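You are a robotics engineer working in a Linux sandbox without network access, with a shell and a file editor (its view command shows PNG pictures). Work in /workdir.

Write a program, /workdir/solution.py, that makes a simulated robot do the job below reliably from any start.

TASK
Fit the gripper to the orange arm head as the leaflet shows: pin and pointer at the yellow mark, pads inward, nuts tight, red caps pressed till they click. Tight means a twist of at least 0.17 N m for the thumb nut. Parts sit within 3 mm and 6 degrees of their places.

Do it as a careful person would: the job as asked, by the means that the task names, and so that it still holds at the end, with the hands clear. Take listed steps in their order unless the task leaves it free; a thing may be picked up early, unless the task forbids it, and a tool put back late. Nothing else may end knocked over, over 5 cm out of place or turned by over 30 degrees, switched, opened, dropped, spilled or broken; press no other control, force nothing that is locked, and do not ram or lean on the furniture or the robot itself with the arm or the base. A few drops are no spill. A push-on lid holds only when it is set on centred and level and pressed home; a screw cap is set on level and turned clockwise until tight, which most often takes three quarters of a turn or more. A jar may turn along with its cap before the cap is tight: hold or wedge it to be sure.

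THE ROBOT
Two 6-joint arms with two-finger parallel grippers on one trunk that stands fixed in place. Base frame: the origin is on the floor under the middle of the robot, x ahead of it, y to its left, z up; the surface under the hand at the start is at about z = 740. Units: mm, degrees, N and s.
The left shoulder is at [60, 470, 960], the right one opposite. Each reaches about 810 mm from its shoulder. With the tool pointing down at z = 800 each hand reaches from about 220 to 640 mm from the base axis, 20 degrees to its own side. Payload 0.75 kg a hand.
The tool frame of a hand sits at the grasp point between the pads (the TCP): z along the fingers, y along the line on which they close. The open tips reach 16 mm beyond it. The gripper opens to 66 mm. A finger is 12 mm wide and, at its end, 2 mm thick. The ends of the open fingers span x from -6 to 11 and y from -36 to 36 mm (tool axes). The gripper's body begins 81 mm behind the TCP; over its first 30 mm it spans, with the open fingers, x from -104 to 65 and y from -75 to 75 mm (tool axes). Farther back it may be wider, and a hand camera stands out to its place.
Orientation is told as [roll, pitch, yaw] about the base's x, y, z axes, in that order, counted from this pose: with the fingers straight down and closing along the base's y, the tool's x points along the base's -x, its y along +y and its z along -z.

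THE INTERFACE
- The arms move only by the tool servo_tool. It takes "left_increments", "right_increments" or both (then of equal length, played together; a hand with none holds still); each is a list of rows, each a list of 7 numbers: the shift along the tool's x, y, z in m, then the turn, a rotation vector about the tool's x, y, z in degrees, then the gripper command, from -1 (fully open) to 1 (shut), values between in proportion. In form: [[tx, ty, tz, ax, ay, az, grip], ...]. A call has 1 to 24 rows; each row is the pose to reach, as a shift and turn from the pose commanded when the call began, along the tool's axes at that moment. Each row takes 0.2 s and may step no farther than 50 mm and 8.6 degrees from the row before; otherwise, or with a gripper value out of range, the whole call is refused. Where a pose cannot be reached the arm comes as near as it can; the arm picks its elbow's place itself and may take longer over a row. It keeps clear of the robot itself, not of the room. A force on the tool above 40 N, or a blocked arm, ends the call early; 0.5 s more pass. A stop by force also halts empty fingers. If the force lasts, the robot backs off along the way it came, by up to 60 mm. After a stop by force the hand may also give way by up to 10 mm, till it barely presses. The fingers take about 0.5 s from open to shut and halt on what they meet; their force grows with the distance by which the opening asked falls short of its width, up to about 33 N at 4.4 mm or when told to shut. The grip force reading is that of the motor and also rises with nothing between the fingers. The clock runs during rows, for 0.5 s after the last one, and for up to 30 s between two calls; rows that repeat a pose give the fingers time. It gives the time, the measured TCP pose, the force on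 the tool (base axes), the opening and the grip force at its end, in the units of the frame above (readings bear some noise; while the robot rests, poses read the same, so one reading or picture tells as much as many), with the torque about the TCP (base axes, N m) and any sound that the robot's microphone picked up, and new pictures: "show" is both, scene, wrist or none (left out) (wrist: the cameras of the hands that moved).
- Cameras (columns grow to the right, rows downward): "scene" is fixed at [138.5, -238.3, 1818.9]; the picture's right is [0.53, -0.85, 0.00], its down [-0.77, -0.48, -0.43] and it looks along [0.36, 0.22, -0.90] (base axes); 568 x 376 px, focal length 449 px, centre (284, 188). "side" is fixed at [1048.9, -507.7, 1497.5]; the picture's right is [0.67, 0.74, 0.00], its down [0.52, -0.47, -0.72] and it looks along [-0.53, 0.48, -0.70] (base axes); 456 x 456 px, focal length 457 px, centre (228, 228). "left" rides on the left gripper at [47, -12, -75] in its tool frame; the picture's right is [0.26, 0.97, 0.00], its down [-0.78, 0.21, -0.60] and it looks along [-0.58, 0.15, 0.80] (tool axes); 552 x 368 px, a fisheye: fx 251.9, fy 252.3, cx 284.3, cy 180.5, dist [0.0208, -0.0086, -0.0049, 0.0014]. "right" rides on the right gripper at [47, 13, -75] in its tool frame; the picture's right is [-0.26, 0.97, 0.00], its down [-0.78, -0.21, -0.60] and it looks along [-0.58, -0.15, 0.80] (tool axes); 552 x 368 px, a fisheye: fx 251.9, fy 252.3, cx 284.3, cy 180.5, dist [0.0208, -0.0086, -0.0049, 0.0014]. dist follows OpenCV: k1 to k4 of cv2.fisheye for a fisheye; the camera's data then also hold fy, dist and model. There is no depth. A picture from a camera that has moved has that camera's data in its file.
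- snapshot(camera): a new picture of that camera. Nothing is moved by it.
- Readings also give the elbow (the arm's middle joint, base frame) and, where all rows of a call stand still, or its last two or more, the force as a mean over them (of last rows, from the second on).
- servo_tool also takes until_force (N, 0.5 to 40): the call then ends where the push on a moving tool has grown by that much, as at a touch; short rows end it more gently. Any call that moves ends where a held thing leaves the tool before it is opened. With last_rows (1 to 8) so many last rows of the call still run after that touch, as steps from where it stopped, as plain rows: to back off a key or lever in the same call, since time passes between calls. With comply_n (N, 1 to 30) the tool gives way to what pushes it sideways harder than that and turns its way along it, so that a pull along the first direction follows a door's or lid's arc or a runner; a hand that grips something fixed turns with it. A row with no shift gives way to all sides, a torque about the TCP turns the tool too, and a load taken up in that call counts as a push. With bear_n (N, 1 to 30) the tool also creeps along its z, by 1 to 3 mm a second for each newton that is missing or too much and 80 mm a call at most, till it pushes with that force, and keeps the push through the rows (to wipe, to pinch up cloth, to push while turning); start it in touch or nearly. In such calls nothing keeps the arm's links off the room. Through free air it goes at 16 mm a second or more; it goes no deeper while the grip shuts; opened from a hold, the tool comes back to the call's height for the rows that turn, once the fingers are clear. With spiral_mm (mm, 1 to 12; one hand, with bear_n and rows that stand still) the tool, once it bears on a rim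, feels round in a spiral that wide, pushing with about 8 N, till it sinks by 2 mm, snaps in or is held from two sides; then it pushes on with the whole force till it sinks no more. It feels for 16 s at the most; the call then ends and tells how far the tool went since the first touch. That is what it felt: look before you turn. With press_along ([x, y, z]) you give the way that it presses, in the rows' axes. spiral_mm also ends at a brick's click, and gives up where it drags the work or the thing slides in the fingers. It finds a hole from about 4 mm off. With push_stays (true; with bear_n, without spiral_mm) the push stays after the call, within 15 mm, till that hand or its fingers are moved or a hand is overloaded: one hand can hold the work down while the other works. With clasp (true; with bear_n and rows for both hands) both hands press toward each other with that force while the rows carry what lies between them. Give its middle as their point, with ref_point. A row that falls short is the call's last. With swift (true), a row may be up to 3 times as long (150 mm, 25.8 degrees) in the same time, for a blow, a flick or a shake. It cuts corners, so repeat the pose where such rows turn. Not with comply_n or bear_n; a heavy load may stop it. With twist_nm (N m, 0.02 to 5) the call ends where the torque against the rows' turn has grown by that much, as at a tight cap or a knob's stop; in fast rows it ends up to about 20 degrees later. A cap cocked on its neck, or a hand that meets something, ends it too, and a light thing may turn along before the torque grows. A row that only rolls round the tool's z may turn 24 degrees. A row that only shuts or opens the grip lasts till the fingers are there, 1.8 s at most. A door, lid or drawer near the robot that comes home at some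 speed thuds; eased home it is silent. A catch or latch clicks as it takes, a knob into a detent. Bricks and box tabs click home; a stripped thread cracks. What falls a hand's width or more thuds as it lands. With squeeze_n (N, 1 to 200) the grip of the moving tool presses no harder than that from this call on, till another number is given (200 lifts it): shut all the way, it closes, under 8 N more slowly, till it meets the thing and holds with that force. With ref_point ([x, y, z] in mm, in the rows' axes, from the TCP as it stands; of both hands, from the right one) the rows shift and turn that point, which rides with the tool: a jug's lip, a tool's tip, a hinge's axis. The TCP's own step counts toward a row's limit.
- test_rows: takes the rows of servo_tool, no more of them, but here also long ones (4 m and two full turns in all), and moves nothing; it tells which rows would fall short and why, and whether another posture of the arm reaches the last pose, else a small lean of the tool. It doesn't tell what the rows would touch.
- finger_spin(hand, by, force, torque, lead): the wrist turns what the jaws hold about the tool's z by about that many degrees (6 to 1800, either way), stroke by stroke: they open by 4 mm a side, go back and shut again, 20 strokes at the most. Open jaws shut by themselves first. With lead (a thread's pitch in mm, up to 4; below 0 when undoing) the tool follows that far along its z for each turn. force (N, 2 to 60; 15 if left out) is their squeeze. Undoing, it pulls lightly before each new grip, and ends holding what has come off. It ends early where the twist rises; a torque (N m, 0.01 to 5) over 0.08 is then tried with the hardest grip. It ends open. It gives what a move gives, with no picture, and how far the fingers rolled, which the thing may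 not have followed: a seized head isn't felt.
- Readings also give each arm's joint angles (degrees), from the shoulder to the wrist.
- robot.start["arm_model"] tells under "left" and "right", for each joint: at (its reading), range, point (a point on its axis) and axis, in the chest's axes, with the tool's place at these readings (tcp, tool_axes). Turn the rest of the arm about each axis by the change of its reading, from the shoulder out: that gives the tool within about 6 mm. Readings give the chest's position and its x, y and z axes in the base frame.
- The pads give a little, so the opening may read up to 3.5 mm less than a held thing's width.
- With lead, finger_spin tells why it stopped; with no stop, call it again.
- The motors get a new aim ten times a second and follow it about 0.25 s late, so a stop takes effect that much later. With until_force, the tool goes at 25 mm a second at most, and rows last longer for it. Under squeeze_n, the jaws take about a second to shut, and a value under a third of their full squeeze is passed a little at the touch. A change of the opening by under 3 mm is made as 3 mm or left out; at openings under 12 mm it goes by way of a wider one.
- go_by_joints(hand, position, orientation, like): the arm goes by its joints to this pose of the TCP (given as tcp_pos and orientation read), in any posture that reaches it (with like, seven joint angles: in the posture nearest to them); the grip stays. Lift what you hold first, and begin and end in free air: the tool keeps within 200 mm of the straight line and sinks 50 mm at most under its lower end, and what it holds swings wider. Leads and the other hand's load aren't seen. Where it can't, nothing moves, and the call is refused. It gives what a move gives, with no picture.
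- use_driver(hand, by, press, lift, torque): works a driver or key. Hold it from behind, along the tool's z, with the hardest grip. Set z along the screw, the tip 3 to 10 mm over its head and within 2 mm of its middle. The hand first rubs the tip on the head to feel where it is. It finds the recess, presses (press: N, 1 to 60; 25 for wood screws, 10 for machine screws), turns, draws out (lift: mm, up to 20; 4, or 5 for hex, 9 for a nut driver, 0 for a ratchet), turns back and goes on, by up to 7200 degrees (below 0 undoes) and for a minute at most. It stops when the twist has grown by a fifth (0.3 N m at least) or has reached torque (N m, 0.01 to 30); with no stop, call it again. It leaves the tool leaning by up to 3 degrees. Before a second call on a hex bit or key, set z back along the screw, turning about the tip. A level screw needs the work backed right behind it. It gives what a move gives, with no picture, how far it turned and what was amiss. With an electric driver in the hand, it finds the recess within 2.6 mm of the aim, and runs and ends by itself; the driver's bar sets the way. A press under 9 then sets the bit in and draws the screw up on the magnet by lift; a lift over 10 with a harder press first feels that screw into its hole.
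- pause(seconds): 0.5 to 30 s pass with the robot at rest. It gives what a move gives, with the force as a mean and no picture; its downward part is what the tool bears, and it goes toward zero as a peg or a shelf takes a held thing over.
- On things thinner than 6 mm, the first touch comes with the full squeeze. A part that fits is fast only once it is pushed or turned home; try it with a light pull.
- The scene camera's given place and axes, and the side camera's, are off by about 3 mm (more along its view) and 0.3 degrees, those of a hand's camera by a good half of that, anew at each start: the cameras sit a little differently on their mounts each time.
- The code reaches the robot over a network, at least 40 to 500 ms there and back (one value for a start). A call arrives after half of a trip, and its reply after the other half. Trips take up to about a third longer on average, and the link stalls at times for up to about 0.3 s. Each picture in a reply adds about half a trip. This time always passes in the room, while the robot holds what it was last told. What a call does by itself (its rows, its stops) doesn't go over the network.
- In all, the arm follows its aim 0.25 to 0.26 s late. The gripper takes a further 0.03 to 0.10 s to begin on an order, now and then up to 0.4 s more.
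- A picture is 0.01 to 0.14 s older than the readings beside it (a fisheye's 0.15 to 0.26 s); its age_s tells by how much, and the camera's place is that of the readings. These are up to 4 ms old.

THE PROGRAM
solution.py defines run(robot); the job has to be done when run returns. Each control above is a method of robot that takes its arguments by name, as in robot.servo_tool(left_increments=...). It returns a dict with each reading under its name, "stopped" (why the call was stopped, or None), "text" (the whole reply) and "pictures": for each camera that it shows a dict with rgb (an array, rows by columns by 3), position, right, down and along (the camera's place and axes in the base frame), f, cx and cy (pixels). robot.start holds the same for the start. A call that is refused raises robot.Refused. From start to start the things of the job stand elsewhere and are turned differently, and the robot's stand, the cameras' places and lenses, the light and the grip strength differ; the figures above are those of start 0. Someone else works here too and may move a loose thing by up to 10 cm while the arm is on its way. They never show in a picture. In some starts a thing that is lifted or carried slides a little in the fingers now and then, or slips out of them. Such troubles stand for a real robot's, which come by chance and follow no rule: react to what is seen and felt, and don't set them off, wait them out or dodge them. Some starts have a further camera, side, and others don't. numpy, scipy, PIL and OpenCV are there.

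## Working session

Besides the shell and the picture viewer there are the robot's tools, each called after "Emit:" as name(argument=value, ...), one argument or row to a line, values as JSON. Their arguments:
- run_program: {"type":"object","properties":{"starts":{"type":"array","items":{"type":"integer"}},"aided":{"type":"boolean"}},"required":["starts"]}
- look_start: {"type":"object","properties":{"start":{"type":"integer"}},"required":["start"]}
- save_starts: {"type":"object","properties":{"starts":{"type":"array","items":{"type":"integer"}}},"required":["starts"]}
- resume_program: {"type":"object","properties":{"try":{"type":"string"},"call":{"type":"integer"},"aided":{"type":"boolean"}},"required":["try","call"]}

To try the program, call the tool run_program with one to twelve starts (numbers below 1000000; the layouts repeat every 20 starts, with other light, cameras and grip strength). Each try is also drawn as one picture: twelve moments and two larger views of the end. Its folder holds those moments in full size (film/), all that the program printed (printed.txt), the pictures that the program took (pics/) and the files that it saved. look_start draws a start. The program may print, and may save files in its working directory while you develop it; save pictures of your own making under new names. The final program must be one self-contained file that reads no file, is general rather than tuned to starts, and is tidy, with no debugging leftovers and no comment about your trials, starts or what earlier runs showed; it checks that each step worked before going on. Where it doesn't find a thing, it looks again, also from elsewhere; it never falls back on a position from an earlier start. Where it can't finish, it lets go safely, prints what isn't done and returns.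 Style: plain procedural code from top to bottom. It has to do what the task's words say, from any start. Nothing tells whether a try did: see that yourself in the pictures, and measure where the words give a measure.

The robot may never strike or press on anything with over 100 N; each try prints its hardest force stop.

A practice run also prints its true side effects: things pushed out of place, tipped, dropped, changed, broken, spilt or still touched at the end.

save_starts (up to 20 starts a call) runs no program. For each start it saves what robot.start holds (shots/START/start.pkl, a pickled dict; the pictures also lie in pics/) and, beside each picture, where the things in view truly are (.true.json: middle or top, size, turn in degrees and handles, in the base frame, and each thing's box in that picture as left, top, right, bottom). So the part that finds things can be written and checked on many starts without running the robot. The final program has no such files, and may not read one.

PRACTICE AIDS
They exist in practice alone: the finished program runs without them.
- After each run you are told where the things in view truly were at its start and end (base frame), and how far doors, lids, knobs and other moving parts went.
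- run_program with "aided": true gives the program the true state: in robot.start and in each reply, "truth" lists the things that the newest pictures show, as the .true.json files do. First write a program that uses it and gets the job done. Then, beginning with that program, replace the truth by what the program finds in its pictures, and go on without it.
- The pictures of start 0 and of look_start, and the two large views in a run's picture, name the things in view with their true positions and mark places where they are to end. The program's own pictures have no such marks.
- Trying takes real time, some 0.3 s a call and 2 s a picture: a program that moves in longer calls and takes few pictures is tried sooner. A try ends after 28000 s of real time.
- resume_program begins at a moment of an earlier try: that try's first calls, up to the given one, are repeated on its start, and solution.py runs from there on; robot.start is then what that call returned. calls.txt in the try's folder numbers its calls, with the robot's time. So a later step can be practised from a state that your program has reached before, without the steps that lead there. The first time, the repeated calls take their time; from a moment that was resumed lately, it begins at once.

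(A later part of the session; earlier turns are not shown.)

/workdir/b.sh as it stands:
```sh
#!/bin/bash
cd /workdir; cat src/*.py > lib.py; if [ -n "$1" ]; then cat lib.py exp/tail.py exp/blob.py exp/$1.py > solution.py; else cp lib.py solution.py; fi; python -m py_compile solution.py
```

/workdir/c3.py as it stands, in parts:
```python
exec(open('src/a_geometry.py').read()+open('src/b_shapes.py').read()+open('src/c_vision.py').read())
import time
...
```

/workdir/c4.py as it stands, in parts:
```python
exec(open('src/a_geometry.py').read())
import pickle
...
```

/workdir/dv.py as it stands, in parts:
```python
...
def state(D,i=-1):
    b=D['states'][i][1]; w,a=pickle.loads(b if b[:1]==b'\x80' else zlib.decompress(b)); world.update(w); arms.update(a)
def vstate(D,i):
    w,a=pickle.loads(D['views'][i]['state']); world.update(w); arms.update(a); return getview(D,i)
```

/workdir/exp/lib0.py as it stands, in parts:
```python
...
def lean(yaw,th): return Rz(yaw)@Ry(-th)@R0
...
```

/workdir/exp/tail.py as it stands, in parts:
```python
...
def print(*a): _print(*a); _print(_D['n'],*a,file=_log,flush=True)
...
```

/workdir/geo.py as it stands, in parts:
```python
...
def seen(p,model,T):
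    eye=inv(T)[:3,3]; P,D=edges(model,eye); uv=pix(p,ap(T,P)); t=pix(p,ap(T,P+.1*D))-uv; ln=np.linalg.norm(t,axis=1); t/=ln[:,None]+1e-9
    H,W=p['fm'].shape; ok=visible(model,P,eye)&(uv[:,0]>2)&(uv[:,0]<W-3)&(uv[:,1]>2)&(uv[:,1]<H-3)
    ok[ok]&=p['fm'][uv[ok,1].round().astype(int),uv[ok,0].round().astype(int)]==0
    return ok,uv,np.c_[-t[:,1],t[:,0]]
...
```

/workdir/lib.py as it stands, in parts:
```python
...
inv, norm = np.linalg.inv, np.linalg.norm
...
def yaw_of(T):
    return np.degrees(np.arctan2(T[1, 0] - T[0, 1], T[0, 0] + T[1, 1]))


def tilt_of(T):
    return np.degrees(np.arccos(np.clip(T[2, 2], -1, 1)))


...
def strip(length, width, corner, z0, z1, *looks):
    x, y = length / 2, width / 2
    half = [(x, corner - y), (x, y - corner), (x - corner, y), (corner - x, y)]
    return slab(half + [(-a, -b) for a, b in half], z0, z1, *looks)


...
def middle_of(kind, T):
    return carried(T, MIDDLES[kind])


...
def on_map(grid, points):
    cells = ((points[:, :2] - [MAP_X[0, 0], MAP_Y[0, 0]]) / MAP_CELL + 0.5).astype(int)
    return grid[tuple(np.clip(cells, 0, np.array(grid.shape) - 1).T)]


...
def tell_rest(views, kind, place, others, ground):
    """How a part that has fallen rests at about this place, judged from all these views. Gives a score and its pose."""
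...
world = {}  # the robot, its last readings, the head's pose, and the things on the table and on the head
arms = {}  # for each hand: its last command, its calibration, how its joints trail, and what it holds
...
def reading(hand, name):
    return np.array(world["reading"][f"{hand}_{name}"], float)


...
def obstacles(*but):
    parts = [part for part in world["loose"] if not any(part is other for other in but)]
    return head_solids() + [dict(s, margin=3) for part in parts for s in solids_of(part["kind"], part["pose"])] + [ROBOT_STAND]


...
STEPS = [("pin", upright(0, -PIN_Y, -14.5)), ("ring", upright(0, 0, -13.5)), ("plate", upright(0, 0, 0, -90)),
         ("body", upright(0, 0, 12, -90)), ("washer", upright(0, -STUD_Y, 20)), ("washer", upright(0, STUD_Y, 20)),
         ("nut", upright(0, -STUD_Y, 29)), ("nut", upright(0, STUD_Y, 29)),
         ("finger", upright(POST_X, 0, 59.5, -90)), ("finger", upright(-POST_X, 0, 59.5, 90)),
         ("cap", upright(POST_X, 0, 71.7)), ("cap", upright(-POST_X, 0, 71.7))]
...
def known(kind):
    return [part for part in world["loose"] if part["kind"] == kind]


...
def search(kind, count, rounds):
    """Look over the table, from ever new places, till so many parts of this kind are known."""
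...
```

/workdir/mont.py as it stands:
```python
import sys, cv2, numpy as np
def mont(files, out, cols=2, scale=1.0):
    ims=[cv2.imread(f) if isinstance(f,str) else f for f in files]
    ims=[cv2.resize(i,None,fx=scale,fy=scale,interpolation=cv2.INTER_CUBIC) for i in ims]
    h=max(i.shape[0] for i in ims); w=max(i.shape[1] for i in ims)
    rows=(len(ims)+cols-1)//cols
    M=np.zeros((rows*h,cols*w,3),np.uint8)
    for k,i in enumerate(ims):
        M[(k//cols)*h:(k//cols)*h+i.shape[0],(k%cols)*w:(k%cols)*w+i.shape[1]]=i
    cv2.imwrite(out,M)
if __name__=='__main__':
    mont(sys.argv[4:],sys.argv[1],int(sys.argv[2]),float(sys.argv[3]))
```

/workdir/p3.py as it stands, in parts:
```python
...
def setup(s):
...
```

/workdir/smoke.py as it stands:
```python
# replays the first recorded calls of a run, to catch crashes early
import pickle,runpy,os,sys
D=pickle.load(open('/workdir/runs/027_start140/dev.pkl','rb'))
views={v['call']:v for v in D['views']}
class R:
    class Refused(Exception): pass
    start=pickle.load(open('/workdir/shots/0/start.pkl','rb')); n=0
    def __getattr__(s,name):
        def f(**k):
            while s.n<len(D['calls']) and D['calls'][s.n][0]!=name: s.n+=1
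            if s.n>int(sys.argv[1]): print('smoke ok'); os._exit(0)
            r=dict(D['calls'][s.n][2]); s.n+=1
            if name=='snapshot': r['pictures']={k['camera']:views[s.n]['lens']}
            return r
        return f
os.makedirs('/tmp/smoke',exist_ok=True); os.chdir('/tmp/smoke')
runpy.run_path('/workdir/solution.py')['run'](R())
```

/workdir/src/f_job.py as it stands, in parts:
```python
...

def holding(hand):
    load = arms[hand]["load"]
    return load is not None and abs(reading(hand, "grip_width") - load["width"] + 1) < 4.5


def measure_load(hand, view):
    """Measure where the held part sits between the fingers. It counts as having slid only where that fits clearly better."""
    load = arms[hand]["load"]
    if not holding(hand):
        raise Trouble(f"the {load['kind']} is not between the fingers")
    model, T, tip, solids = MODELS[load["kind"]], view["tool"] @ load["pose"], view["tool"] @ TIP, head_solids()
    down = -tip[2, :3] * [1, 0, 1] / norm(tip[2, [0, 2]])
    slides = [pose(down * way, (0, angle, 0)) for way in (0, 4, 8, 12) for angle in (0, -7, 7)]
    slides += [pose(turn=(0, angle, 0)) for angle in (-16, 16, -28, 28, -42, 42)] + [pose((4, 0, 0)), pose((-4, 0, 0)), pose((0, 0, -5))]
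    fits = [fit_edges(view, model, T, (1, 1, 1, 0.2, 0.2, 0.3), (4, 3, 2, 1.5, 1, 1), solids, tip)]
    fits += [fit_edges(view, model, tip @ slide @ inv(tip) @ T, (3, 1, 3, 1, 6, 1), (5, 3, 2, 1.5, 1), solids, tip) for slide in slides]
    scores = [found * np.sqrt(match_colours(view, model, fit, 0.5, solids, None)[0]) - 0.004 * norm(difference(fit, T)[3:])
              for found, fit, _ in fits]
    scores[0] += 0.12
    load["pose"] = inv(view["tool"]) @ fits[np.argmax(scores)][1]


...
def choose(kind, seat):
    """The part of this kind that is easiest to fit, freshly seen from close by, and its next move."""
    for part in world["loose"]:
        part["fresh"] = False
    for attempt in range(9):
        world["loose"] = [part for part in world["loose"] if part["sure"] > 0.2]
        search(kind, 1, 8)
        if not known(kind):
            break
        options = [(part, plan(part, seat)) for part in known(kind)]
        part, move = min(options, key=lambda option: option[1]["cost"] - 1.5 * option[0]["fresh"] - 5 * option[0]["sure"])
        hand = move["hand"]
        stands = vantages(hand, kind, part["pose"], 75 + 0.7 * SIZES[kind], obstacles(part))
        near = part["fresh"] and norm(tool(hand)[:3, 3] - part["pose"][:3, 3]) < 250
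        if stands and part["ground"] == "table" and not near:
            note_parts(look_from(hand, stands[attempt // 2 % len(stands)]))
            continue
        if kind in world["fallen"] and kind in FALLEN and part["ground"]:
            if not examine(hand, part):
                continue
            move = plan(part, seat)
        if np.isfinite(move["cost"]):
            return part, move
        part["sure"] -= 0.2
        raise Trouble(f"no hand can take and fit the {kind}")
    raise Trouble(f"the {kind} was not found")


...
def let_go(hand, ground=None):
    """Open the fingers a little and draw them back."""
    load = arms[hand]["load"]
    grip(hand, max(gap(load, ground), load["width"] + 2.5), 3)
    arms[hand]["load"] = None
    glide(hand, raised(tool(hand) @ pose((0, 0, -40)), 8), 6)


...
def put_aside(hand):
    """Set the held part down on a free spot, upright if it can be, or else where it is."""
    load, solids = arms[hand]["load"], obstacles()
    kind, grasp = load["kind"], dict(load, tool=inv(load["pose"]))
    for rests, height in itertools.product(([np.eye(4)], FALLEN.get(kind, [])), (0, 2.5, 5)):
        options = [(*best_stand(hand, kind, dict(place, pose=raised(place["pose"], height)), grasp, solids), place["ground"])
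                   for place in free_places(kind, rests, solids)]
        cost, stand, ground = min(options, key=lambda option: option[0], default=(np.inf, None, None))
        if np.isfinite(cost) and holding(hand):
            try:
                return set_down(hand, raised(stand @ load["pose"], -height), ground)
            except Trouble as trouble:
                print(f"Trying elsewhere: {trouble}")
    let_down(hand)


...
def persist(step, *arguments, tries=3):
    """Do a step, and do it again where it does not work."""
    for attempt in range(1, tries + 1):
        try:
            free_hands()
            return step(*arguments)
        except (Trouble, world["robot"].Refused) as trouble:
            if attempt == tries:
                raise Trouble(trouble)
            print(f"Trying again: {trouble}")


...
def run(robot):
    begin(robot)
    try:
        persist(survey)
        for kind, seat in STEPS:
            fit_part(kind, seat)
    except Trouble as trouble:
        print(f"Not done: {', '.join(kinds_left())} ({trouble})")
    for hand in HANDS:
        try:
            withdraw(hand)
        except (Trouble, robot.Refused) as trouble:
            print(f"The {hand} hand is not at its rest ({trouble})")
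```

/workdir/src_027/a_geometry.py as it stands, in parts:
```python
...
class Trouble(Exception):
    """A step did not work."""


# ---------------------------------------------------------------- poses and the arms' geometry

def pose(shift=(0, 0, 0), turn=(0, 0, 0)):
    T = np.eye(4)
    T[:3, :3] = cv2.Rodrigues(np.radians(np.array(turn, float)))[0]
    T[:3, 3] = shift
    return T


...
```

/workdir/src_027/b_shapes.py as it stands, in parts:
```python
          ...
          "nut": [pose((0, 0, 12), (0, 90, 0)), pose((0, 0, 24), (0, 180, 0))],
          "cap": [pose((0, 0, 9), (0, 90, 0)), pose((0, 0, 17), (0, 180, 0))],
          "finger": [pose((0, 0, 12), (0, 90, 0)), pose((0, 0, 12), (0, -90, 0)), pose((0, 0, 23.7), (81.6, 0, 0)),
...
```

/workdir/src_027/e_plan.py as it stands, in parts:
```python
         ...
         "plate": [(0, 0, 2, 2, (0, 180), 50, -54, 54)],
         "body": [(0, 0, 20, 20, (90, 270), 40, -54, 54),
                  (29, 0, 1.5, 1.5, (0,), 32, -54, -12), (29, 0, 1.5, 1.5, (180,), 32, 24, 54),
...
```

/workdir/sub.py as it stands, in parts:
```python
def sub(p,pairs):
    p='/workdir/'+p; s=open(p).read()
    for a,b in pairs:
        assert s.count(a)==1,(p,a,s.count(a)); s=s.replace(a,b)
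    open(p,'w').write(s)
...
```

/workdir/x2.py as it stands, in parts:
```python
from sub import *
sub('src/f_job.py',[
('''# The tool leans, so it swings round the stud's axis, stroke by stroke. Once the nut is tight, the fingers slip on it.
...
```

```bash
cd /workdir; export OMP_NUM_THREADS=1; cat > w1.py <<'E'
from p3 import *
setup(16); world['fitted']=STEPS[:3]; world['loose']=[p for p in world['loose'] if p['kind'] not in('pin','ring','plate')]
for p in world['loose']: print(p['kind'],p['pose'][:3,3],round(yaw_of(p['pose'])),p['sure'])
E
python w1.py
```

```text
body [506.15 384.71 740.  ] -72 1
washer [293. -97. 740.] -150 1
finger [455.25 -92.1  740.  ] -9 1
washer [289.  89. 740.] -144 1
finger [ 497.42 -243.    740.  ] -68 1
nut [ 482. -150.  740.] 1 1
cap [545. -81. 740.] 135 1
nut [ 323. -159.  740.] 132 1
cap [ 632. -178.  740.] -102 1
```

```bash
cd /workdir; export OMP_NUM_THREADS=1; cat > w1.py <<'E'
from p3 import *
print(setup(16)); world['fitted']=STEPS[:3]; world['loose']=[p for p in world['loose'] if p['kind'] not in('pin','ring','plate')]
b=known('body')[0]
print([on_map(g,b['pose'][None,:3,3]) for t,g in world['walls']], on_map(world['table'],b['pose'][None,:3,3]))
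cv2.imwrite('view/a.png',np.hstack([np.clip(world['walls'][0][1]*3,0,255),np.clip(world['table']*3,0,255)])[::-1,::-1].astype(np.uint8))
E
python w1.py
```

```text
False
[array([0.], dtype=float32), array([0.], dtype=float32), array([0.], dtype=float32)] [306.]
```

```bash
cd /workdir; cat > w2.py <<'E'
import glob,re,collections,numpy as np
W=collections.defaultdict(list)
for f in sorted(glob.glob('runs/02[5-9]_start*/log.txt')):
    k=None
    for l in open(f):
        m=re.search(r'==== (\w+) <.*t([\d.]+)> (\w+) lean(-?\d+)',l)
        if m: k=m.group(1); first=True; info=(f[5:17],l.split()[0],m.group(2),m.group(4))
        m=re.search(r' load v.* w([\d.]+)',l)
        if m and first: W[k].append((float(m.group(1)),info)); first=False
for k,v in W.items():
    print(k,len(v),sorted(collections.Counter(round(x*2)/2 for x,_ in v).items()))
for k,w in dict(cap=[18],pin=[12],ring=[28],nut=[24],finger=[24,12.7],washer=[22],body=[42,32],plate=[50]).items():
    for x,i in W[k]:
        if min(abs(x-y+1) for y in w)>1.5: print(k,x,i)
E
python w2.py
```

```text
pin 44 [(10.0, 3), (10.5, 37), (11.0, 4)]
ring 37 [(26.0, 2), (26.5, 10), (27.0, 25)]
plate 47 [(49.5, 46), (50.0, 1)]
body 58 [(31.5, 9), (32.0, 2), (41.5, 19), (42.0, 28)]
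washer 86 [(20.5, 68), (21.0, 18)]
nut 84 [(22.5, 10), (23.0, 68), (23.5, 6)]
finger 87 [(12.0, 52), (23.0, 35)]
cap 103 [(16.5, 17), (17.0, 85), (21.0, 1)]
cap 20.9 ('029_start171', '897', '90.0', '60')
```

```bash
cd /workdir; cp -r src src_029; cat > w3.py <<'E'
from sub import *
sub('src/a_geometry.py',[('''    """A step did not work."""
''','''    """A step did not work."""


class Missing(Trouble):
    """A part is nowhere to be seen."""
''')])
sub('src/b_shapes.py',[('''"cap": [pose((0, 0, 9), (0, 90, 0)), pose((0, 0, 17), (0, 180, 0))],''','''"cap": [pose((0, 0, 9), (0, 90, 0)), pose((0, 0, 17), (0, 180, 0)), pose((0, 0, 16.3), (0, 135, 0))],''')])
sub('src/e_plan.py',[('(0, 0, 20, 20, (90, 270), 40, -54, 54)','(0, 0, 20, 20, (90, 270), 42, -54, 54)')])
sub('src/f_job.py',[('''def holding(hand):
    load = arms[hand]["load"]
    return load is not None and abs(reading(hand, "grip_width") - load["width"] + 1) < 4.5
''','''def holding(hand, slack=4.5):
    load = arms[hand]["load"]
    return load is not None and abs(reading(hand, "grip_width") - load["width"] + 1) < slack
'''),
('''    if not holding(hand):
        let_go(hand, part["ground"])''','''    if not holding(hand, 2.5):
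        let_go(hand, part["ground"])'''),
('''        if not known(kind):
            break
''','''        if not known(kind):
            raise Missing(f"the {kind} was not found")
'''),
('''        raise Trouble(f"no hand can take and fit the {kind}")
    raise Trouble(f"the {kind} was not found")''','''        raise Trouble(f"no hand can take and fit the {kind}")
    raise Trouble(f"the {kind} does not show clearly")'''),
('''            if attempt == tries:
                raise Trouble(trouble)
''','''            if attempt == tries or isinstance(trouble, Missing):
                raise
'''),
('''    except Trouble as trouble:
        print(f"Not done''','''    except (Trouble, robot.Refused) as trouble:
        print(f"Not done'''),
])
E
python w3.py; grep -n "" runs/029_start171/log.txt | sed -n '/==== cap/,$p' | grep -v measure_head | cut -c1-200 | head -70
```

```text
306: 697 choose ==== cap <611.9 -116.3 739.8 y0.0 t0.0> right lean30 cost19.3 RELAY<442.7 72.0 839.9 y54.4 t0.0> t1423
307: 701 part v111 0.86 [ 0.7  0.3 -0.5 -0.  -0.   0. ] TRUE 613 -111 748 y-9 t0
308: 707 load v112 f0.00 (tight 0.89 wide 0.88) [-0.8  0.6  0.1 -0.   0.   0. ] w17.1 t0.3 TRUE 612 -112 776 y-9 t0
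309: 709   [heard] thud
310: 711 DROP cap <614.5 -115.1 832.4 y50.3 t0.3>
311:711 Trying again: injected drop
312: 714 note_parts v113 ca0.72(609,-120 t90 table)
313: 714 recovered cap [('<609.7 -120.2 748.9 y-105.1 t90.0>', 'table', np.float64(0.72)), ('<473.6 -208.7 739.9 y0.0 t0.0>', 'table', np.float64(0.7))] TRUE [([608.0, -123.0, 749.0], 90), ([475.0, -2
314: 717 note_parts v114 ca0.70(610,-121 t89 table)
315: 726 tell_rest 0.76 <610.7 -120.8 748.5 y-114.3 t90.0>TRUE 608 -123 749 y-21 t90
316: 726 choose ==== cap <610.7 -120.8 748.5 y-114.3 t90.0> right lean-60 cost19.0 RELAY<330.0 133.5 749.0 y90.0 t90.0> t1483
317: 730 part v118 0.74 [ 0.5 -0.1 -0.5 -0.   0.   1.6] TRUE 608 -123 749 y-21 t90
318: 738 load v119 f0.00 (tight 0.86 wide 0.86) [-0.5  0.8  0.4 -0.   0.  -0. ] w16.9 t89.4 TRUE 606 -123 776 y-21 t90
319: 741 load v120 f0.00 (tight 0.82 wide 0.83) [-0.1 -0.   0.1 -0.   0.  -0. ] w16.9 t90.1 TRUE 323 130 770 y1 t90
320: 744 lower 6.0 () -> 6.8 xy[ 6.8 -0.6]
321: 745 lower -2.0 (1.5,) -> -0.9 xy[-0.9 -0.9]
322: 748 part v121 0.83 [ 1.3  0.1 -0.4 -0.  -0.   0.6] TRUE 330 128 749 y0 t90
323: 753 note_parts v122 ca0.76(331,133 t89 table)
324: 763 tell_rest 0.87 <332.1 132.9 748.1 y-89.3 t90.0>TRUE 330 128 749 y0 t90
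325: 763 choose ==== cap <332.1 132.9 748.1 y-89.3 t90.0> left lean78 cost13.9  t1564
326: 766 part v126 0.81 [-0.2  0.7 -0.2 -0.  -0.  -0.5] TRUE 330 128 749 y0 t90
327: 773 load v127 f0.00 (tight 0.70 wide 0.75) [-1.1  1.4 -1.1  0.   0.   0. ] w16.9 t90.4 TRUE 331 128 779 y0 t90
328: 778 load v128 f0.00 (tight 0.81 wide 0.82) [ 0.4 -0.1 -0.8 -0.   0.   0. ] w16.9 t0.4 TRUE 532 122 935 y-6 t0
330: 779 lower 12.5 () -> 11.2 xy[-0.6 -1.1]
331: 780 lower 7.5 (2.5,) -> 1.8 xy[ 0.1 -0.4]
332: 780 enter True TRUE 532 121 922 y-6 t0
333: 781 lower -1.0 (2,) -> 1.6 xy[0.2 0. ]
334: 782 lower -1.0 (np.int64(4),) -> 1.4 xy[0.3 0.4]
335: 783 lower 1.4 (0,) -> 1.7 xy[0.2 0.4]
337: 786 locate v129 0.89 [ 0.1 -0.1  1.6] e [0.89 0.5  0.44] c [0.88 0.82 0.62] TRUE 533 120 922 y-7 t0
339: 789 locate v130 0.86 [ 0.2 -0.1  2.2] e [0.86 0.87 0.45] c [0.93 0.93 0.5 ] TRUE 533 120 922 y-7 t0
340: 793   [heard] snap
341: 793 press 6.0 [ 0.   0.3 -0.1  0.2 -0.2  0. ] F [-0.8  0.8 11.3] TRUE 533 120 921 y-7 t0
343: 796 locate v131 0.93 [-0.  -0.   1.1] e [0.93 0.93 0.51] c [0.92 0.92 0.44] TRUE 533 120 921 y-7 t0
344: 801 note_parts v132 ca0.81(473,-209)
345: 811 tell_rest 0.87 <473.8 -208.9 739.2 y0.0 t0.0>TRUE 475 -204 748 y36 t0
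346: 811 choose ==== cap <473.8 -208.9 739.2 y0.0 t0.0> right lean48 cost8.3  t1657
347: 815 part v136 0.92 [-0.   0.9 -1.2  0.   0.   0. ] TRUE 475 -204 748 y36 t0
348: 823 load v137 f0.00 (tight 0.96 wide 0.96) [-0.3  0.7 -0.7 -0.  -0.   0. ] w16.8 t0.5 TRUE 477 -203 779 y37 t0
349: 826   [heard] thud, thud
350: 828 DROP cap <486.2 14.9 961.0 y52.1 t24.0>
351:828 Trying again: injected drop
352: 831 note_parts v138 
353: 834 note_parts v139 
354: 837 note_parts v140 
355: 848 note_parts v141 
356: 848 note_parts v142 
357: 848 note_parts v143 ca0.60(431,-132 t179 table)
358: 848 recovered cap [('<431.3 -132.4 757.0 y-163.0 t180.0>', 'table', np.float64(0.6))] TRUE [([533.0, 120.0, 921.0], 0), ([430.0, -133.0, 750.0], 135)]
359: 853 note_parts v144 ca0.63(421,-134 t89 table)
360: 863 tell_rest 0.63 <433.8 -130.9 748.9 y-122.3 t90.0>TRUE 430 -133 750 y5 t135
361: 863 choose ==== cap <433.8 -130.9 748.9 y-122.3 t90.0> right lean72 cost11.7  t1784
362: 867 part v148 0.64 [-1.2  2.1 -0.   0.  -0.  16.3] TRUE 430 -133 750 y5 t135
363:867 Trying again: the cap is not where it was seen
364: 871 note_parts v149 ca0.60(422,-132 t89 table)
365: 881 tell_rest 0.65 <421.6 -133.6 748.9 y-30.3 t90.0>TRUE 430 -133 750 y5 t135
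366: 881 choose ==== cap <421.6 -133.6 748.9 y-30.3 t90.0> right lean54 cost10.1  t1830
367: 884 part v153 0.59 [ 0.9 -1.2 -0.1 -0.  -0.  23.7] TRUE 430 -133 750 y5 t135
368:884 Trying again: the cap is not where it was seen
369: 887 note_parts v154 ca0.60(433,-131 t90 table)
370: 897 tell_rest 0.65 <436.5 -140.5 749.0 y149.5 t90.0>TRUE 430 -133 750 y5 t135
371: 897 choose ==== cap <436.5 -140.5 749.0 y149.5 t90.0> right lean60 cost12.0  t1866
372: 901 part v158 0.58 [ 2.4  2.  -0.  -0.  -0.   4.2] TRUE 430 -133 750 y5 t135
373: 908 load v159 f0.00 (tight 0.42 wide 0.43) [-0.1  0.4  0.2  0.   0.  -0. ] w20.9 t89.9 TRUE 431 -132 779 y6 t135
374: 913 load v160 f0.00 (tight 0.44 wide 0.47) [-0.2  0.1  0.1  0.   0.  -0. ] w20.9 t0.5 TRUE 443 120 936 y-27 t95
376: 914 lower 12.5 () -> 10.9 xy[-0.4 -0.6]
377: 915 lower 7.5 (2.5,) -> 10.3 xy[ 0.4 -0. ]
378: 916 lower 8.8 (4,) -> 10.2 xy[0.6 0.4]
379: 916 enter False TRUE 444 121 930 y-26 t94
380: 917 lower 6.3 (0,) -> 3.2 xy[-0.  -0.6]
```

```bash
cd /workdir; export OMP_NUM_THREADS=1; ./b.sh full; cat > w4.py <<'E'
from dv import *
import re,multiprocessing as mp
def job(f):
    out=[]
    run,s=int(f[5:8]),int(f.split('start')[1].split('/')[0])
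    L=[l for l in open(f)]
    D=None
    for i,l in enumerate(L):
        if ' tell_rest ' in l and i+1<len(L) and '==== cap' in L[i+1]:
            D=D or load(run,s); n=int(l.split()[0]); ids=[j for j,v in enumerate(D['views']) if v['call']<=n][-3:]
            vs=[vstate(D,j) for j in ids]; state(D,0); vstate(D,ids[-1])
            p=np.array(list(map(float,re.search(r'<(\S+) (\S+) (\S+)',l).groups())))
            part=min(known('cap'),key=lambda q:norm(q['pose'][:3,3]-p))
            sc,T=tell_rest(vs[::-1],'cap',middle_of('cap',part['pose']),obstacles(part),part['ground'])
            out.append('%d %s -> %.2f t%.0f %s'%(s,l.strip()[:110],sc,tilt_of(T),middle_of('cap',T).round()))
    return out
with mp.Pool(2) as p:
    for o in p.imap(job,sorted(glob.glob('runs/029_start*/log.txt'))):
        for l in o: print(l,flush=True)
E
timeout 550 python w4.py
```

```text
161 761 tell_rest 0.90 <431.0 -207.7 739.2 y0.0 t0.0>TRUE 435 -206 748 y-125 t0 -> 0.90 t0 [ 431. -208.  748.]
161 796 tell_rest 0.79 <449.8 -33.2 839.7 y0.0 t0.0>TRUE 452 -31 848 y65 t0 -> 0.79 t0 [450. -33. 848.]
161 847 tell_rest 0.85 <672.6 -174.4 738.9 y0.0 t0.0>TRUE 676 -173 748 y-147 t0 -> 0.85 t0 [ 673. -174.  747.]
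164 765 tell_rest 0.90 <508.4 -306.7 739.1 y0.0 t0.0>TRUE 509 -301 748 y122 t0 -> 0.90 t0 [ 508. -307.  748.]
164 802 tell_rest 0.84 <454.0 -34.3 839.6 y0.0 t0.0>TRUE 452 -30 848 y-99 t0 -> 0.84 t0 [454. -34. 848.]
164 847 tell_rest 0.90 <623.4 -169.7 739.2 y0.0 t0.0>TRUE 622 -163 748 y-42 t0 -> 0.90 t0 [ 623. -170.  748.]
167 705 tell_rest 0.80 <524.3 -204.6 748.6 y70.3 t90.0>TRUE 526 -199 749 y-23 t90 -> 0.80 t90 [ 527. -197.  749.]
167 748 tell_rest 0.89 <575.3 -344.0 739.5 y0.0 t0.0>TRUE 573 -346 748 y-166 t0 -> 0.89 t0 [ 575. -344.  748.]
167 779 tell_rest 0.89 <538.8 -176.9 739.3 y0.0 t0.0>TRUE 537 -179 748 y-151 t0 -> 0.89 t0 [ 539. -177.  748.]
170 743 tell_rest 0.88 <516.4 -145.2 739.4 y0.0 t0.0>TRUE 532 -179 748 y51 t0 -> 0.88 t0 [ 516. -145.  748.]
170 772 tell_rest 0.83 <440.8 -26.2 839.6 y0.0 t0.0>TRUE 444 -191 748 y-30 t0 -> 0.83 t0 [441. -26. 848.]
170 813 tell_rest 0.87 <442.2 -192.0 739.3 y0.0 t0.0>TRUE 444 -191 748 y-30 t0 -> 0.87 t0 [ 442. -192.  748.]
171 726 tell_rest 0.76 <610.7 -120.8 748.5 y-114.3 t90.0>TRUE 608 -123 749 y-21 t90 -> 0.76 t90 [ 607. -129.  748.]
171 763 tell_rest 0.87 <332.1 132.9 748.1 y-89.3 t90.0>TRUE 330 128 749 y0 t90 -> 0.87 t90 [332. 124. 748.]
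171 811 tell_rest 0.87 <473.8 -208.9 739.2 y0.0 t0.0>TRUE 475 -204 748 y36 t0 -> 0.87 t0 [ 474. -209.  748.]
171 863 tell_rest 0.63 <433.8 -130.9 748.9 y-122.3 t90.0>TRUE 430 -133 750 y5 t135 -> 0.83 t135 [ 430. -138.  750.]
171 881 tell_rest 0.65 <421.6 -133.6 748.9 y-30.3 t90.0>TRUE 430 -133 750 y5 t135 -> 0.85 t135 [ 430. -138.  750.]
171 897 tell_rest 0.65 <436.5 -140.5 749.0 y149.5 t90.0>TRUE 430 -133 750 y5 t135 -> 0.82 t135 [ 429. -138.  750.]
171 1003 tell_rest 0.72 <442.1 55.7 848.6 y59.1 t90.0>TRUE 444 67 849 y-28 t87 -> 0.72 t90 [446.  63. 849.]
171 1042 tell_rest 0.85 <395.5 -108.4 748.3 y121.0 t90.0>TRUE 392 -97 749 y31 t90 -> 0.85 t90 [ 391. -101.  748.]
171 1102 tell_rest 0.82 <441.6 71.2 839.5 y0.0 t0.0>TRUE 439 75 848 y-6 t0 -> 0.82 t0 [442.  71. 848.]
```

```bash
cd /workdir; export OMP_NUM_THREADS=1; ./b.sh full; timeout 500 python -u smoke.py 30 | tail -5
```

```text
smoke ok
```

Emit:
run_program(
  starts=[172,173,174,175,176,177,178,179,182,185,186,190],
  aided=false,
)

```text
start 172: the program ran to its end; ended at 1317 s after 720 calls; force stops 0; side effects: none; picture: runs/030_start172/film.png
truly, at the start (base frame, mm): centring ring middle [371.0, 276.0, 752.0], turned -60.0 degrees; index pin middle [424.0, 283.0, 752.0], turned 1.0 degrees; adaptor plate middle [391.0, 422.0, 746.0], turned -32.0 degrees; gripper body middle [584.0, 335.0, 774.0], turned -121.0 degrees; thick washer middle [549.0, -264.0, 744.0], turned 74.0 degrees; gripper finger middle [369.0, 148.0, 767.0], turned 158.0 degrees; thick washer middle [344.0, 30.0, 744.0], turned -23.0 degrees; gripper finger middle [449.0, -345.0, 767.0], turned 165.0 degrees; thumb nut middle [315.0, -64.0, 752.0], turned 178.0 degrees; lock cap middle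 [614.0, -99.0, 748.0], turned -140.0 degrees; thumb nut middle [457.0, -173.0, 752.0], turned -171.0 degrees; lock cap middle [486.0, -216.0, 748.0], turned 18.0 degrees
truly, at the end (base frame, mm): centring ring middle [490.0, 70.0, 839.0], turned 5.0 degrees; index pin middle [490.0, 35.0, 838.0], turned 51.0 degrees; adaptor plate middle [490.0, 69.0, 846.0], turned -90.0 degrees; gripper body middle [490.0, 62.0, 886.0], turned -90.0 degrees; thick washer middle [490.0, 10.0, 864.0], turned 54.0 degrees; gripper finger middle [525.0, 70.0, 927.0], turned -89.0 degrees; thick washer middle [490.0, 130.0, 864.0], turned -27.0 degrees; gripper finger middle [456.0, 69.0, 927.0], turned 90.0 degrees; thumb nut middle [490.0, 10.0, 881.0], turned 170.0 degrees; lock cap middle [533.0, 70.0, 921.0], turned 118.0 degrees; thumb nut middle [490.0, 130.0, 881.0], turned -124.0 degrees; lock cap middle [447.0, 69.0, 921.0], turned -81.0 degrees
Trying again: the cap is not where it was seen
calls 720 views 96 cpu 151 time 1317.4 settle [0.92 1.18]

start 173: the program ran to its end; ended at 1505 s after 852 calls; force stops 0; side effects: none; picture: runs/030_start173/film.png
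truly, at the start (base frame, mm): centring ring middle [394.0, -70.0, 752.0], turned -128.0 degrees; index pin middle [349.0, 59.0, 752.0], turned -78.0 degrees; adaptor plate middle [442.0, 193.0, 746.0], turned 97.0 degrees; gripper body middle [632.0, 242.0, 774.0], turned 31.0 degrees; thick washer middle [718.0, -223.0, 744.0], turned 172.0 degrees; gripper finger middle [373.0, -319.0, 767.0], turned -33.0 degrees; thick washer middle [415.0, -204.0, 744.0], turned -172.0 degrees; gripper finger middle [564.0, -197.0, 767.0], turned -141.0 degrees; thumb nut middle [470.0, -200.0, 752.0], turned 77.0 degrees; lock cap middle [549.0, -253.0, 748.0], turned 2.0 degrees; thumb nut middle [526.0, -316.0, 752.0], turned 126.0 degrees; lock cap middle [692.0, -283.0, 748.0], turned 37.0 degrees
truly, at the end (base frame, mm): centring ring middle [540.0, -30.0, 839.0], turned -83.0 degrees; adaptor plate middle [540.0, -30.0, 846.0], turned -90.0 degrees; gripper body middle [540.0, -37.0, 886.0], turned -90.0 degrees; thick washer middle [540.0, 31.0, 864.0], turned 99.0 degrees; gripper finger middle [575.0, -30.0, 927.0], turned -92.0 degrees; thick washer middle [540.0, -90.0, 864.0], turned -108.0 degrees; gripper finger middle [505.0, -30.0, 927.0], turned 91.0 degrees; thumb nut middle [540.0, 30.0, 881.0], turned -16.0 degrees; lock cap middle [583.0, -30.0, 921.0], turned 74.0 degrees; thumb nut middle [540.0, -90.0, 881.0], turned 96.0 degrees; lock cap middle [497.0, -30.0, 921.0], turned 45.0 degrees
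Trying again: the fingers did not get round the washer
calls 852 views 110 cpu 164 time 1505.0 settle [0.81 0.92]

start 174: the program ran to its end; ended at 1506 s after 723 calls; force stops 0; side effects: none; picture: runs/030_start174/film.png
truly, at the start (base frame, mm): centring ring middle [349.0, 347.0, 752.0], turned -86.0 degrees; index pin middle [381.0, 226.0, 752.0], turned -139.0 degrees; adaptor plate middle [464.0, 332.0, 746.0], turned -92.0 degrees; gripper body middle [640.0, 406.0, 774.0], turned -61.0 degrees; thick washer middle [626.0, -108.0, 744.0], turned -159.0 degrees; gripper finger middle [348.0, -247.0, 767.0], turned 123.0 degrees; thick washer middle [537.0, -234.0, 744.0], turned 24.0 degrees; gripper finger middle [481.0, -118.0, 767.0], turned 128.0 degrees; thumb nut middle [440.0, -50.0, 752.0], turned -155.0 degrees; lock cap middle [548.0, -119.0, 748.0], turned 174.0 degrees; thumb nut middle [350.0, -138.0, 752.0], turned 111.0 degrees; lock cap middle [572.0, -79.0, 748.0], turned -140.0 degrees
truly, at the end (base frame, mm): centring ring middle [490.0, 70.0, 839.0], turned 158.0 degrees; index pin middle [490.0, 35.0, 838.0], turned 146.0 degrees; adaptor plate middle [490.0, 70.0, 846.0], turned -90.0 degrees; gripper body middle [490.0, 64.0, 886.0], turned -90.0 degrees; thick washer middle [490.0, 130.0, 864.0], turned -131.0 degrees; gripper finger middle [525.0, 71.0, 927.0], turned -90.0 degrees; thick washer middle [490.0, 10.0, 864.0], turned 97.0 degrees; gripper finger middle [454.0, 70.0, 927.0], turned 90.0 degrees; thumb nut middle [490.0, 130.0, 881.0], turned -144.0 degrees; lock cap middle [447.0, 71.0, 921.0], turned 132.0 degrees; thumb nut middle [490.0, 10.0, 881.0], turned 130.0 degrees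; lock cap middle [533.0, 71.0, 921.0], turned 105.0 degrees
calls 723 views 99 cpu 146 time 1505.6 settle [1.05 1.09]

start 175: the program ran to its end; ended at 1448 s after 750 calls; force stops 0; side effects: none; picture: runs/030_start175/film.png
truly, at the start (base frame, mm): centring ring middle [352.0, -76.0, 752.0], turned 34.0 degrees; index pin middle [333.0, 249.0, 752.0], turned -172.0 degrees; adaptor plate middle [371.0, 363.0, 746.0], turned 123.0 degrees; gripper body middle [629.0, 276.0, 774.0], turned 156.0 degrees; thick washer middle [312.0, -126.0, 744.0], turned -29.0 degrees; gripper finger middle [476.0, -110.0, 767.0], turned -121.0 degrees; thick washer middle [369.0, -296.0, 744.0], turned -9.0 degrees; gripper finger middle [501.0, -178.0, 767.0], turned -97.0 degrees; thumb nut middle [497.0, -225.0, 752.0], turned -148.0 degrees; lock cap middle [537.0, -129.0, 748.0], turned -62.0 degrees; thumb nut middle [480.0, -311.0, 752.0], turned 143.0 degrees; lock cap middle [618.0, -311.0, 748.0], turned 25.0 degrees; leaflet middle [782.0, -146.0, 873.0], turned -90.0 degrees
truly, at the end (base frame, mm): centring ring middle [490.0, 20.0, 839.0], turned 49.0 degrees; index pin middle [490.0, -15.0, 838.0], turned -82.0 degrees; adaptor plate middle [490.0, 20.0, 846.0], turned -90.0 degrees; gripper body middle [490.0, 13.0, 886.0], turned -90.0 degrees; thick washer middle [490.0, 80.0, 864.0], turned -4.0 degrees; gripper finger middle [455.0, 20.0, 927.0], turned 90.0 degrees; thick washer middle [490.0, -40.0, 864.0], turned -87.0 degrees; gripper finger middle [525.0, 21.0, 927.0], turned -89.0 degrees; thumb nut middle [490.0, -40.0, 881.0], turned -169.0 degrees; lock cap middle [533.0, 20.0, 921.0], turned -162.0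 degrees; thumb nut middle [490.0, 80.0, 881.0], turned -150.0 degrees; lock cap middle [447.0, 21.0, 921.0], turned 79.0 degrees
calls 750 views 113 cpu 161 time 1447.6 settle [0.7  0.94]

start 176: the program ran to its end; ended at 1387 s after 684 calls; force stops 0; side effects: none; picture: runs/030_start176/film.png
truly, at the start (base frame, mm): centring ring middle [674.0, 218.0, 752.0], turned -167.0 degrees; index pin middle [278.0, 178.0, 752.0], turned -143.0 degrees; adaptor plate middle [350.0, 321.0, 746.0], turned 75.0 degrees; gripper body middle [508.0, 379.0, 774.0], turned -72.0 degrees; thick washer middle [293.0, -97.0, 744.0], turned -150.0 degrees; gripper finger middle [454.0, -100.0, 767.0], turned -9.0 degrees; thick washer middle [289.0, 89.0, 744.0], turned -144.0 degrees; gripper finger middle [490.0, -246.0, 767.0], turned -68.0 degrees; thumb nut middle [482.0, -150.0, 752.0], turned 1.0 degrees; lock cap middle [545.0, -81.0, 748.0], turned 135.0 degrees; thumb nut middle [323.0, -159.0, 752.0], turned 132.0 degrees; lock cap middle [632.0, -178.0, 748.0], turned -102.0 degrees
truly, at the end (base frame, mm): centring ring middle [440.0, 70.0, 839.0], turned 143.0 degrees; index pin middle [440.0, 35.0, 838.0], turned 145.0 degrees; adaptor plate middle [439.0, 70.0, 846.0], turned -90.0 degrees; gripper body middle [440.0, 63.0, 886.0], turned -90.0 degrees; thick washer middle [441.0, 130.0, 864.0], turned -126.0 degrees; gripper finger middle [405.0, 70.0, 927.0], turned 90.0 degrees; thick washer middle [440.0, 10.0, 864.0], turned -160.0 degrees; gripper finger middle [475.0, 70.0, 927.0], turned -90.0 degrees; thumb nut middle [440.0, 130.0, 881.0], turned 100.0 degrees; lock cap middle [483.0, 70.0, 921.0], turned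 16.0 degrees; thumb nut middle [440.0, 10.0, 881.0], turned 70.0 degrees; lock cap middle [397.0, 70.0, 921.0], turned -119.0 degrees
calls 684 views 100 cpu 136 time 1387.3 settle [0.69 0.86]

start 177: the program ran to its end; ended at 1292 s after 676 calls; force stops 0; side effects: none; picture: runs/030_start177/film.png
truly, at the start (base frame, mm): centring ring middle [316.0, 187.0, 752.0], turned 16.0 degrees; index pin middle [427.0, 402.0, 752.0], turned -20.0 degrees; adaptor plate middle [504.0, 250.0, 746.0], turned -125.0 degrees; gripper body middle [709.0, 285.0, 774.0], turned 147.0 degrees; thick washer middle [389.0, 200.0, 744.0], turned -160.0 degrees; gripper finger middle [350.0, -224.0, 767.0], turned -57.0 degrees; thick washer middle [308.0, 83.0, 744.0], turned 27.0 degrees; gripper finger middle [363.0, -377.0, 767.0], turned -90.0 degrees; thumb nut middle [332.0, -76.0, 752.0], turned 163.0 degrees; lock cap middle [503.0, -220.0, 748.0], turned 86.0 degrees; thumb nut middle [330.0, -127.0, 752.0], turned -166.0 degrees; lock cap middle [495.0, -302.0, 748.0], turned 166.0 degrees
truly, at the end (base frame, mm): centring ring middle [490.0, 20.0, 839.0], turned 90.0 degrees; index pin middle [490.0, -15.0, 838.0], turned 46.0 degrees; adaptor plate middle [490.0, 20.0, 846.0], turned -90.0 degrees; gripper body middle [490.0, 13.0, 886.0], turned -90.0 degrees; thick washer middle [490.0, 80.0, 864.0], turned 139.0 degrees; gripper finger middle [525.0, 20.0, 927.0], turned -90.0 degrees; thick washer middle [490.0, -40.0, 864.0], turned 6.0 degrees; gripper finger middle [455.0, 20.0, 927.0], turned 91.0 degrees; thumb nut middle [490.0, -40.0, 881.0], turned -165.0 degrees; lock cap middle [447.0, 20.0, 921.0], turned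 137.0 degrees; thumb nut middle [490.0, 80.0, 881.0], turned -145.0 degrees; lock cap middle [533.0, 19.0, 921.0], turned 126.0 degrees
calls 676 views 97 cpu 148 time 1292.2 settle [0.9  1.13]

start 178: the program ran to its end; ended at 1718 s after 816 calls; force stops 0; side effects: none; picture: runs/030_start178/film.png
truly, at the start (base frame, mm): centring ring middle [399.0, -36.0, 752.0], turned 119.0 degrees; index pin middle [366.0, 91.0, 752.0], turned -111.0 degrees; adaptor plate middle [453.0, 246.0, 746.0], turned 127.0 degrees; gripper body middle [651.0, 137.0, 774.0], turned 19.0 degrees; thick washer middle [425.0, -310.0, 744.0], turned -38.0 degrees; gripper finger middle [682.0, -397.0, 767.0], turned 8.0 degrees; thick washer middle [594.0, -286.0, 744.0], turned -147.0 degrees; gripper finger middle [395.0, -254.0, 767.0], turned 76.0 degrees; thumb nut middle [472.0, -200.0, 752.0], turned -130.0 degrees; lock cap middle [534.0, -324.0, 748.0], turned -127.0 degrees; thumb nut middle [618.0, -358.0, 752.0], turned -54.0 degrees; lock cap middle [556.0, -474.0, 748.0], turned 12.0 degrees
truly, at the end (base frame, mm): centring ring middle [540.0, -80.0, 839.0], turned 123.0 degrees; index pin middle [540.0, -115.0, 839.0], turned -81.0 degrees; adaptor plate middle [540.0, -80.0, 846.0], turned -90.0 degrees; gripper body middle [540.0, -87.0, 886.0], turned -90.0 degrees; thick washer middle [540.0, -20.0, 864.0], turned -179.0 degrees; gripper finger middle [506.0, -80.0, 927.0], turned 90.0 degrees; thick washer middle [540.0, -140.0, 864.0], turned -92.0 degrees; gripper finger middle [575.0, -80.0, 927.0], turned -91.0 degrees; thumb nut middle [540.0, -20.0, 881.0], turned 169.0 degrees; lock cap middle [497.0, -80.0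, 921.0], turned -83.0 degrees; thumb nut middle [540.0, -140.0, 881.0], turned -35.0 degrees; lock cap middle [583.0, -80.0, 921.0], turned 105.0 degrees
Trying again: the washer is not where it was seen
calls 816 views 108 cpu 166 time 1718.1 settle [1.15 1.16]

start 179: the program ran to its end; ended at 1600 s after 774 calls; force stops 0; side effects: none; picture: runs/030_start179/film.png
truly, at the start (base frame, mm): centring ring middle [322.0, -25.0, 752.0], turned 25.0 degrees; index pin middle [321.0, 37.0, 752.0], turned -14.0 degrees; adaptor plate middle [414.0, 262.0, 746.0], turned -38.0 degrees; gripper body middle [635.0, 251.0, 774.0], turned -107.0 degrees; thick washer middle [423.0, -343.0, 744.0], turned 65.0 degrees; gripper finger middle [640.0, -185.0, 767.0], turned -52.0 degrees; thick washer middle [470.0, -151.0, 744.0], turned 3.0 degrees; gripper finger middle [536.0, -258.0, 767.0], turned -124.0 degrees; thumb nut middle [351.0, -107.0, 752.0], turned -162.0 degrees; lock cap middle [536.0, -131.0, 748.0], turned -113.0 degrees; thumb nut middle [405.0, -180.0, 752.0], turned 27.0 degrees; lock cap middle [468.0, -287.0, 748.0], turned 166.0 degrees
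truly, at the end (base frame, mm): centring ring middle [490.0, 20.0, 839.0], turned 74.0 degrees; index pin middle [490.0, -15.0, 838.0], turned 49.0 degrees; adaptor plate middle [489.0, 20.0, 846.0], turned -90.0 degrees; gripper body middle [490.0, 13.0, 886.0], turned -90.0 degrees; thick washer middle [490.0, 80.0, 864.0], turned 124.0 degrees; gripper finger middle [456.0, 19.0, 927.0], turned 90.0 degrees; thick washer middle [490.0, -40.0, 864.0], turned -28.0 degrees; gripper finger middle [526.0, 20.0, 927.0], turned -90.0 degrees; thumb nut middle [490.0, -40.0, 881.0], turned -122.0 degrees; lock cap middle [533.0, 20.0, 921.0], turned 155.0 degrees; thumb nut middle [490.0, 80.0, 881.0], turned 65.0 degrees; lock cap middle [447.0, 20.0, 921.0], turned 80.0 degrees
Trying again: the cap has not clicked home
calls 774 views 118 cpu 182 time 1600.2 settle [0.72 0.91]

start 182: the program ran to its end; ended at 3287 s after 1321 calls; force stops 0; side effects: head finger0 on the floor; picture: runs/030_start182/film.png
truly, at the start (base frame, mm): centring ring middle [377.0, 360.0, 752.0], turned -46.0 degrees; index pin middle [380.0, 186.0, 752.0], turned -113.0 degrees; adaptor plate middle [524.0, 230.0, 746.0], turned -147.0 degrees; gripper body middle [730.0, 330.0, 774.0], turned 173.0 degrees; thick washer middle [325.0, 80.0, 744.0], turned 124.0 degrees; gripper finger middle [645.0, -229.0, 767.0], turned -109.0 degrees; thick washer middle [303.0, -219.0, 744.0], turned 72.0 degrees; gripper finger middle [426.0, -150.0, 767.0], turned 129.0 degrees; thumb nut middle [550.0, -155.0, 752.0], turned -77.0 degrees; lock cap middle [479.0, -116.0, 748.0], turned 111.0 degrees; thumb nut middle [345.0, -354.0, 752.0], turned -54.0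 degrees; lock cap middle [606.0, -154.0, 748.0], turned -136.0 degrees
truly, at the end (base frame, mm): centring ring middle [490.0, 20.0, 839.0], turned -157.0 degrees; index pin middle [490.0, -15.0, 838.0], turned -28.0 degrees; adaptor plate middle [490.0, 20.0, 846.0], turned -90.0 degrees; gripper body middle [490.0, 14.0, 886.0], turned -90.0 degrees; thick washer middle [490.0, -39.0, 864.0], turned -32.0 degrees; gripper finger middle [-543.0, 521.0, 12.0], turned -149.0 degrees; thick washer middle [490.0, 80.0, 864.0], turned 110.0 degrees; gripper finger middle [525.0, 21.0, 927.0], turned -91.0 degrees; thumb nut middle [490.0, -40.0, 881.0], turned -71.0 degrees; lock cap middle [479.0, -116.0, 748.0], turned 111.0 degrees; thumb nut middle [490.0, 80.0, 881.0], turned 12.0 degrees; lock cap middle [606.0, -154.0, 748.0], turned -136.0 degrees
Trying again: the finger cannot be fitted as it is held
Trying elsewhere: the right arm was stopped: stopped in row 17 (right hand): the held thing left the tool; the commanded pose is now the measured one
Trying again: no hand can take and fit the finger
Trying again: no hand can take and fit the finger
Trying again: the finger does not show clearly
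Trying again: no hand can take and fit the finger
Trying again: no hand can take and fit the finger
Trying again: no hand can take and fit the finger
Not done: finger, cap, cap (no hand can take and fit the finger)
calls 1321 views 279 cpu 1400 time 3287.4 settle [1.01 1.1 ]

start 185: the program ran to its end; ended at 1749 s after 812 calls; force stops 0; side effects: none; picture: runs/030_start185/film.png
truly, at the start (base frame, mm): centring ring middle [315.0, 367.0, 752.0], turned 114.0 degrees; index pin middle [257.0, 107.0, 752.0], turned 90.0 degrees; adaptor plate middle [485.0, 360.0, 746.0], turned -78.0 degrees; gripper body middle [696.0, 226.0, 774.0], turned 107.0 degrees; thick washer middle [295.0, -47.0, 744.0], turned -173.0 degrees; gripper finger middle [413.0, -146.0, 767.0], turned -11.0 degrees; thick washer middle [342.0, -161.0, 744.0], turned -170.0 degrees; gripper finger middle [281.0, -107.0, 767.0], turned 148.0 degrees; thumb nut middle [292.0, 52.0, 752.0], turned 19.0 degrees; lock cap middle [493.0, -87.0, 748.0], turned -23.0 degrees; thumb nut middle [383.0, -234.0, 752.0], turned -101.0 degrees; lock cap middle [482.0, -149.0, 748.0], turned 173.0 degrees; leaflet middle [722.0, -199.0, 873.0], turned -104.0 degrees
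truly, at the end (base frame, mm): centring ring middle [440.0, 70.0, 839.0], turned 89.0 degrees; index pin middle [440.0, 35.0, 838.0], turned 75.0 degrees; adaptor plate middle [439.0, 70.0, 846.0], turned -90.0 degrees; gripper body middle [440.0, 63.0, 886.0], turned -90.0 degrees; thick washer middle [440.0, 10.0, 864.0], turned -158.0 degrees; gripper finger middle [472.0, 71.0, 929.0], turned -90.0 degrees; thick washer middle [440.0, 130.0, 864.0], turned -120.0 degrees; gripper finger middle [404.0, 70.0, 927.0], turned 90.0 degrees; thumb nut middle [440.0, 10.0, 881.0], turned -26.0 degrees; lock cap middle [482.0, 70.0, 923.0], turned -156.0 degrees; thumb nut middle [440.0, 130.0, 881.0], turned -51.0 degrees; lock cap middle [482.0, -149.0, 748.0], turned 173.0 degrees
Trying again: the finger does not show in its seat
Trying again: the cap has not clicked home
Trying again: the cap has not clicked home
Not done: cap, cap (the cap has not clicked home)
calls 812 views 137 cpu 232 time 1748.5 settle [0.79 0.99]

start 186: the program ran to its end; ended at 1375 s after 723 calls; force stops 0; side effects: none; picture: runs/030_start186/film.png
truly, at the start (base frame, mm): centring ring middle [307.0, -6.0, 752.0], turned 117.0 degrees; index pin middle [335.0, 66.0, 752.0], turned 174.0 degrees; adaptor plate middle [454.0, 277.0, 746.0], turned 98.0 degrees; gripper body middle [640.0, 255.0, 774.0], turned 21.0 degrees; thick washer middle [682.0, -215.0, 744.0], turned 24.0 degrees; gripper finger middle [580.0, -145.0, 767.0], turned 49.0 degrees; thick washer middle [532.0, -239.0, 744.0], turned 128.0 degrees; gripper finger middle [327.0, -333.0, 767.0], turned 72.0 degrees; thumb nut middle [454.0, -136.0, 752.0], turned -119.0 degrees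; lock cap middle [501.0, -144.0, 748.0], turned 8.0 degrees; thumb nut middle [344.0, -108.0, 752.0], turned 113.0 degrees; lock cap middle [680.0, -153.0, 748.0], turned 88.0 degrees; leaflet middle [828.0, -258.0, 873.0], turned -86.0 degrees
truly, at the end (base frame, mm): centring ring middle [490.0, 20.0, 839.0], turned 113.0 degrees; index pin middle [490.0, -15.0, 838.0], turned -128.0 degrees; adaptor plate middle [490.0, 20.0, 846.0], turned -90.0 degrees; gripper body middle [490.0, 12.0, 886.0], turned -90.0 degrees; thick washer middle [490.0, 80.0, 864.0], turned 31.0 degrees; gripper finger middle [455.0, 19.0, 927.0], turned 90.0 degrees; thick washer middle [490.0, -40.0, 864.0], turned 179.0 degrees; gripper finger middle [525.0, 20.0, 927.0], turned -90.0 degrees; thumb nut middle [490.0, 80.0, 881.0], turned -79.0 degrees; lock cap middle [533.0, 19.0, 921.0], turned -72.0 degrees; thumb nut middle [490.0, -40.0, 881.0], turned 46.0 degrees; lock cap middle [447.0, 19.0, 921.0], turned 92.0 degrees
calls 723 views 104 cpu 159 time 1374.9 settle [0.85 0.97]

start 190: the program ran to its end; ended at 1466 s after 782 calls; force stops 1, the hardest at 40 N; side effects: none; picture: runs/030_start190/film.png
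truly, at the start (base frame, mm): centring ring middle [348.0, -6.0, 752.0], turned 175.0 degrees; index pin middle [304.0, 156.0, 752.0], turned -84.0 degrees; adaptor plate middle [411.0, 225.0, 746.0], turned 166.0 degrees; gripper body middle [692.0, 219.0, 774.0], turned 168.0 degrees; thick washer middle [360.0, -362.0, 744.0], turned -147.0 degrees; gripper finger middle [367.0, -285.0, 767.0], turned -159.0 degrees; thick washer middle [390.0, -233.0, 744.0], turned -79.0 degrees; gripper finger middle [502.0, -334.0, 767.0], turned -28.0 degrees; thumb nut middle [380.0, -160.0, 752.0], turned 170.0 degrees; lock cap middle [532.0, -179.0, 748.0], turned 51.0 degrees; thumb nut middle [549.0, -271.0, 752.0], turned 67.0 degrees; lock cap middle [444.0, -191.0, 748.0], turned -30.0 degrees
truly, at the end (base frame, mm): centring ring middle [490.0, 20.0, 839.0], turned -153.0 degrees; index pin middle [490.0, -15.0, 838.0], turned -14.0 degrees; adaptor plate middle [490.0, 20.0, 846.0], turned -90.0 degrees; gripper body middle [490.0, 13.0, 886.0], turned -90.0 degrees; thick washer middle [490.0, -40.0, 864.0], turned 120.0 degrees; gripper finger middle [455.0, 20.0, 927.0], turned 90.0 degrees; thick washer middle [490.0, 80.0, 864.0], turned -33.0 degrees; gripper finger middle [524.0, 21.0, 927.0], turned -90.0 degrees; thumb nut middle [490.0, 80.0, 881.0], turned -170.0 degrees; lock cap middle [447.0, 20.0, 921.0], turned 1.0 degrees; thumb nut middle [490.0, -40.0, 881.0], turned 120.0 degrees; lock cap middle [533.0, 20.0, 921.0], turned -81.0 degrees
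Trying again: the ring is not where it was seen
Trying again: the fingers missed the washer
calls 782 views 112 cpu 184 time 1466.4 settle [0.97 0.95]
```

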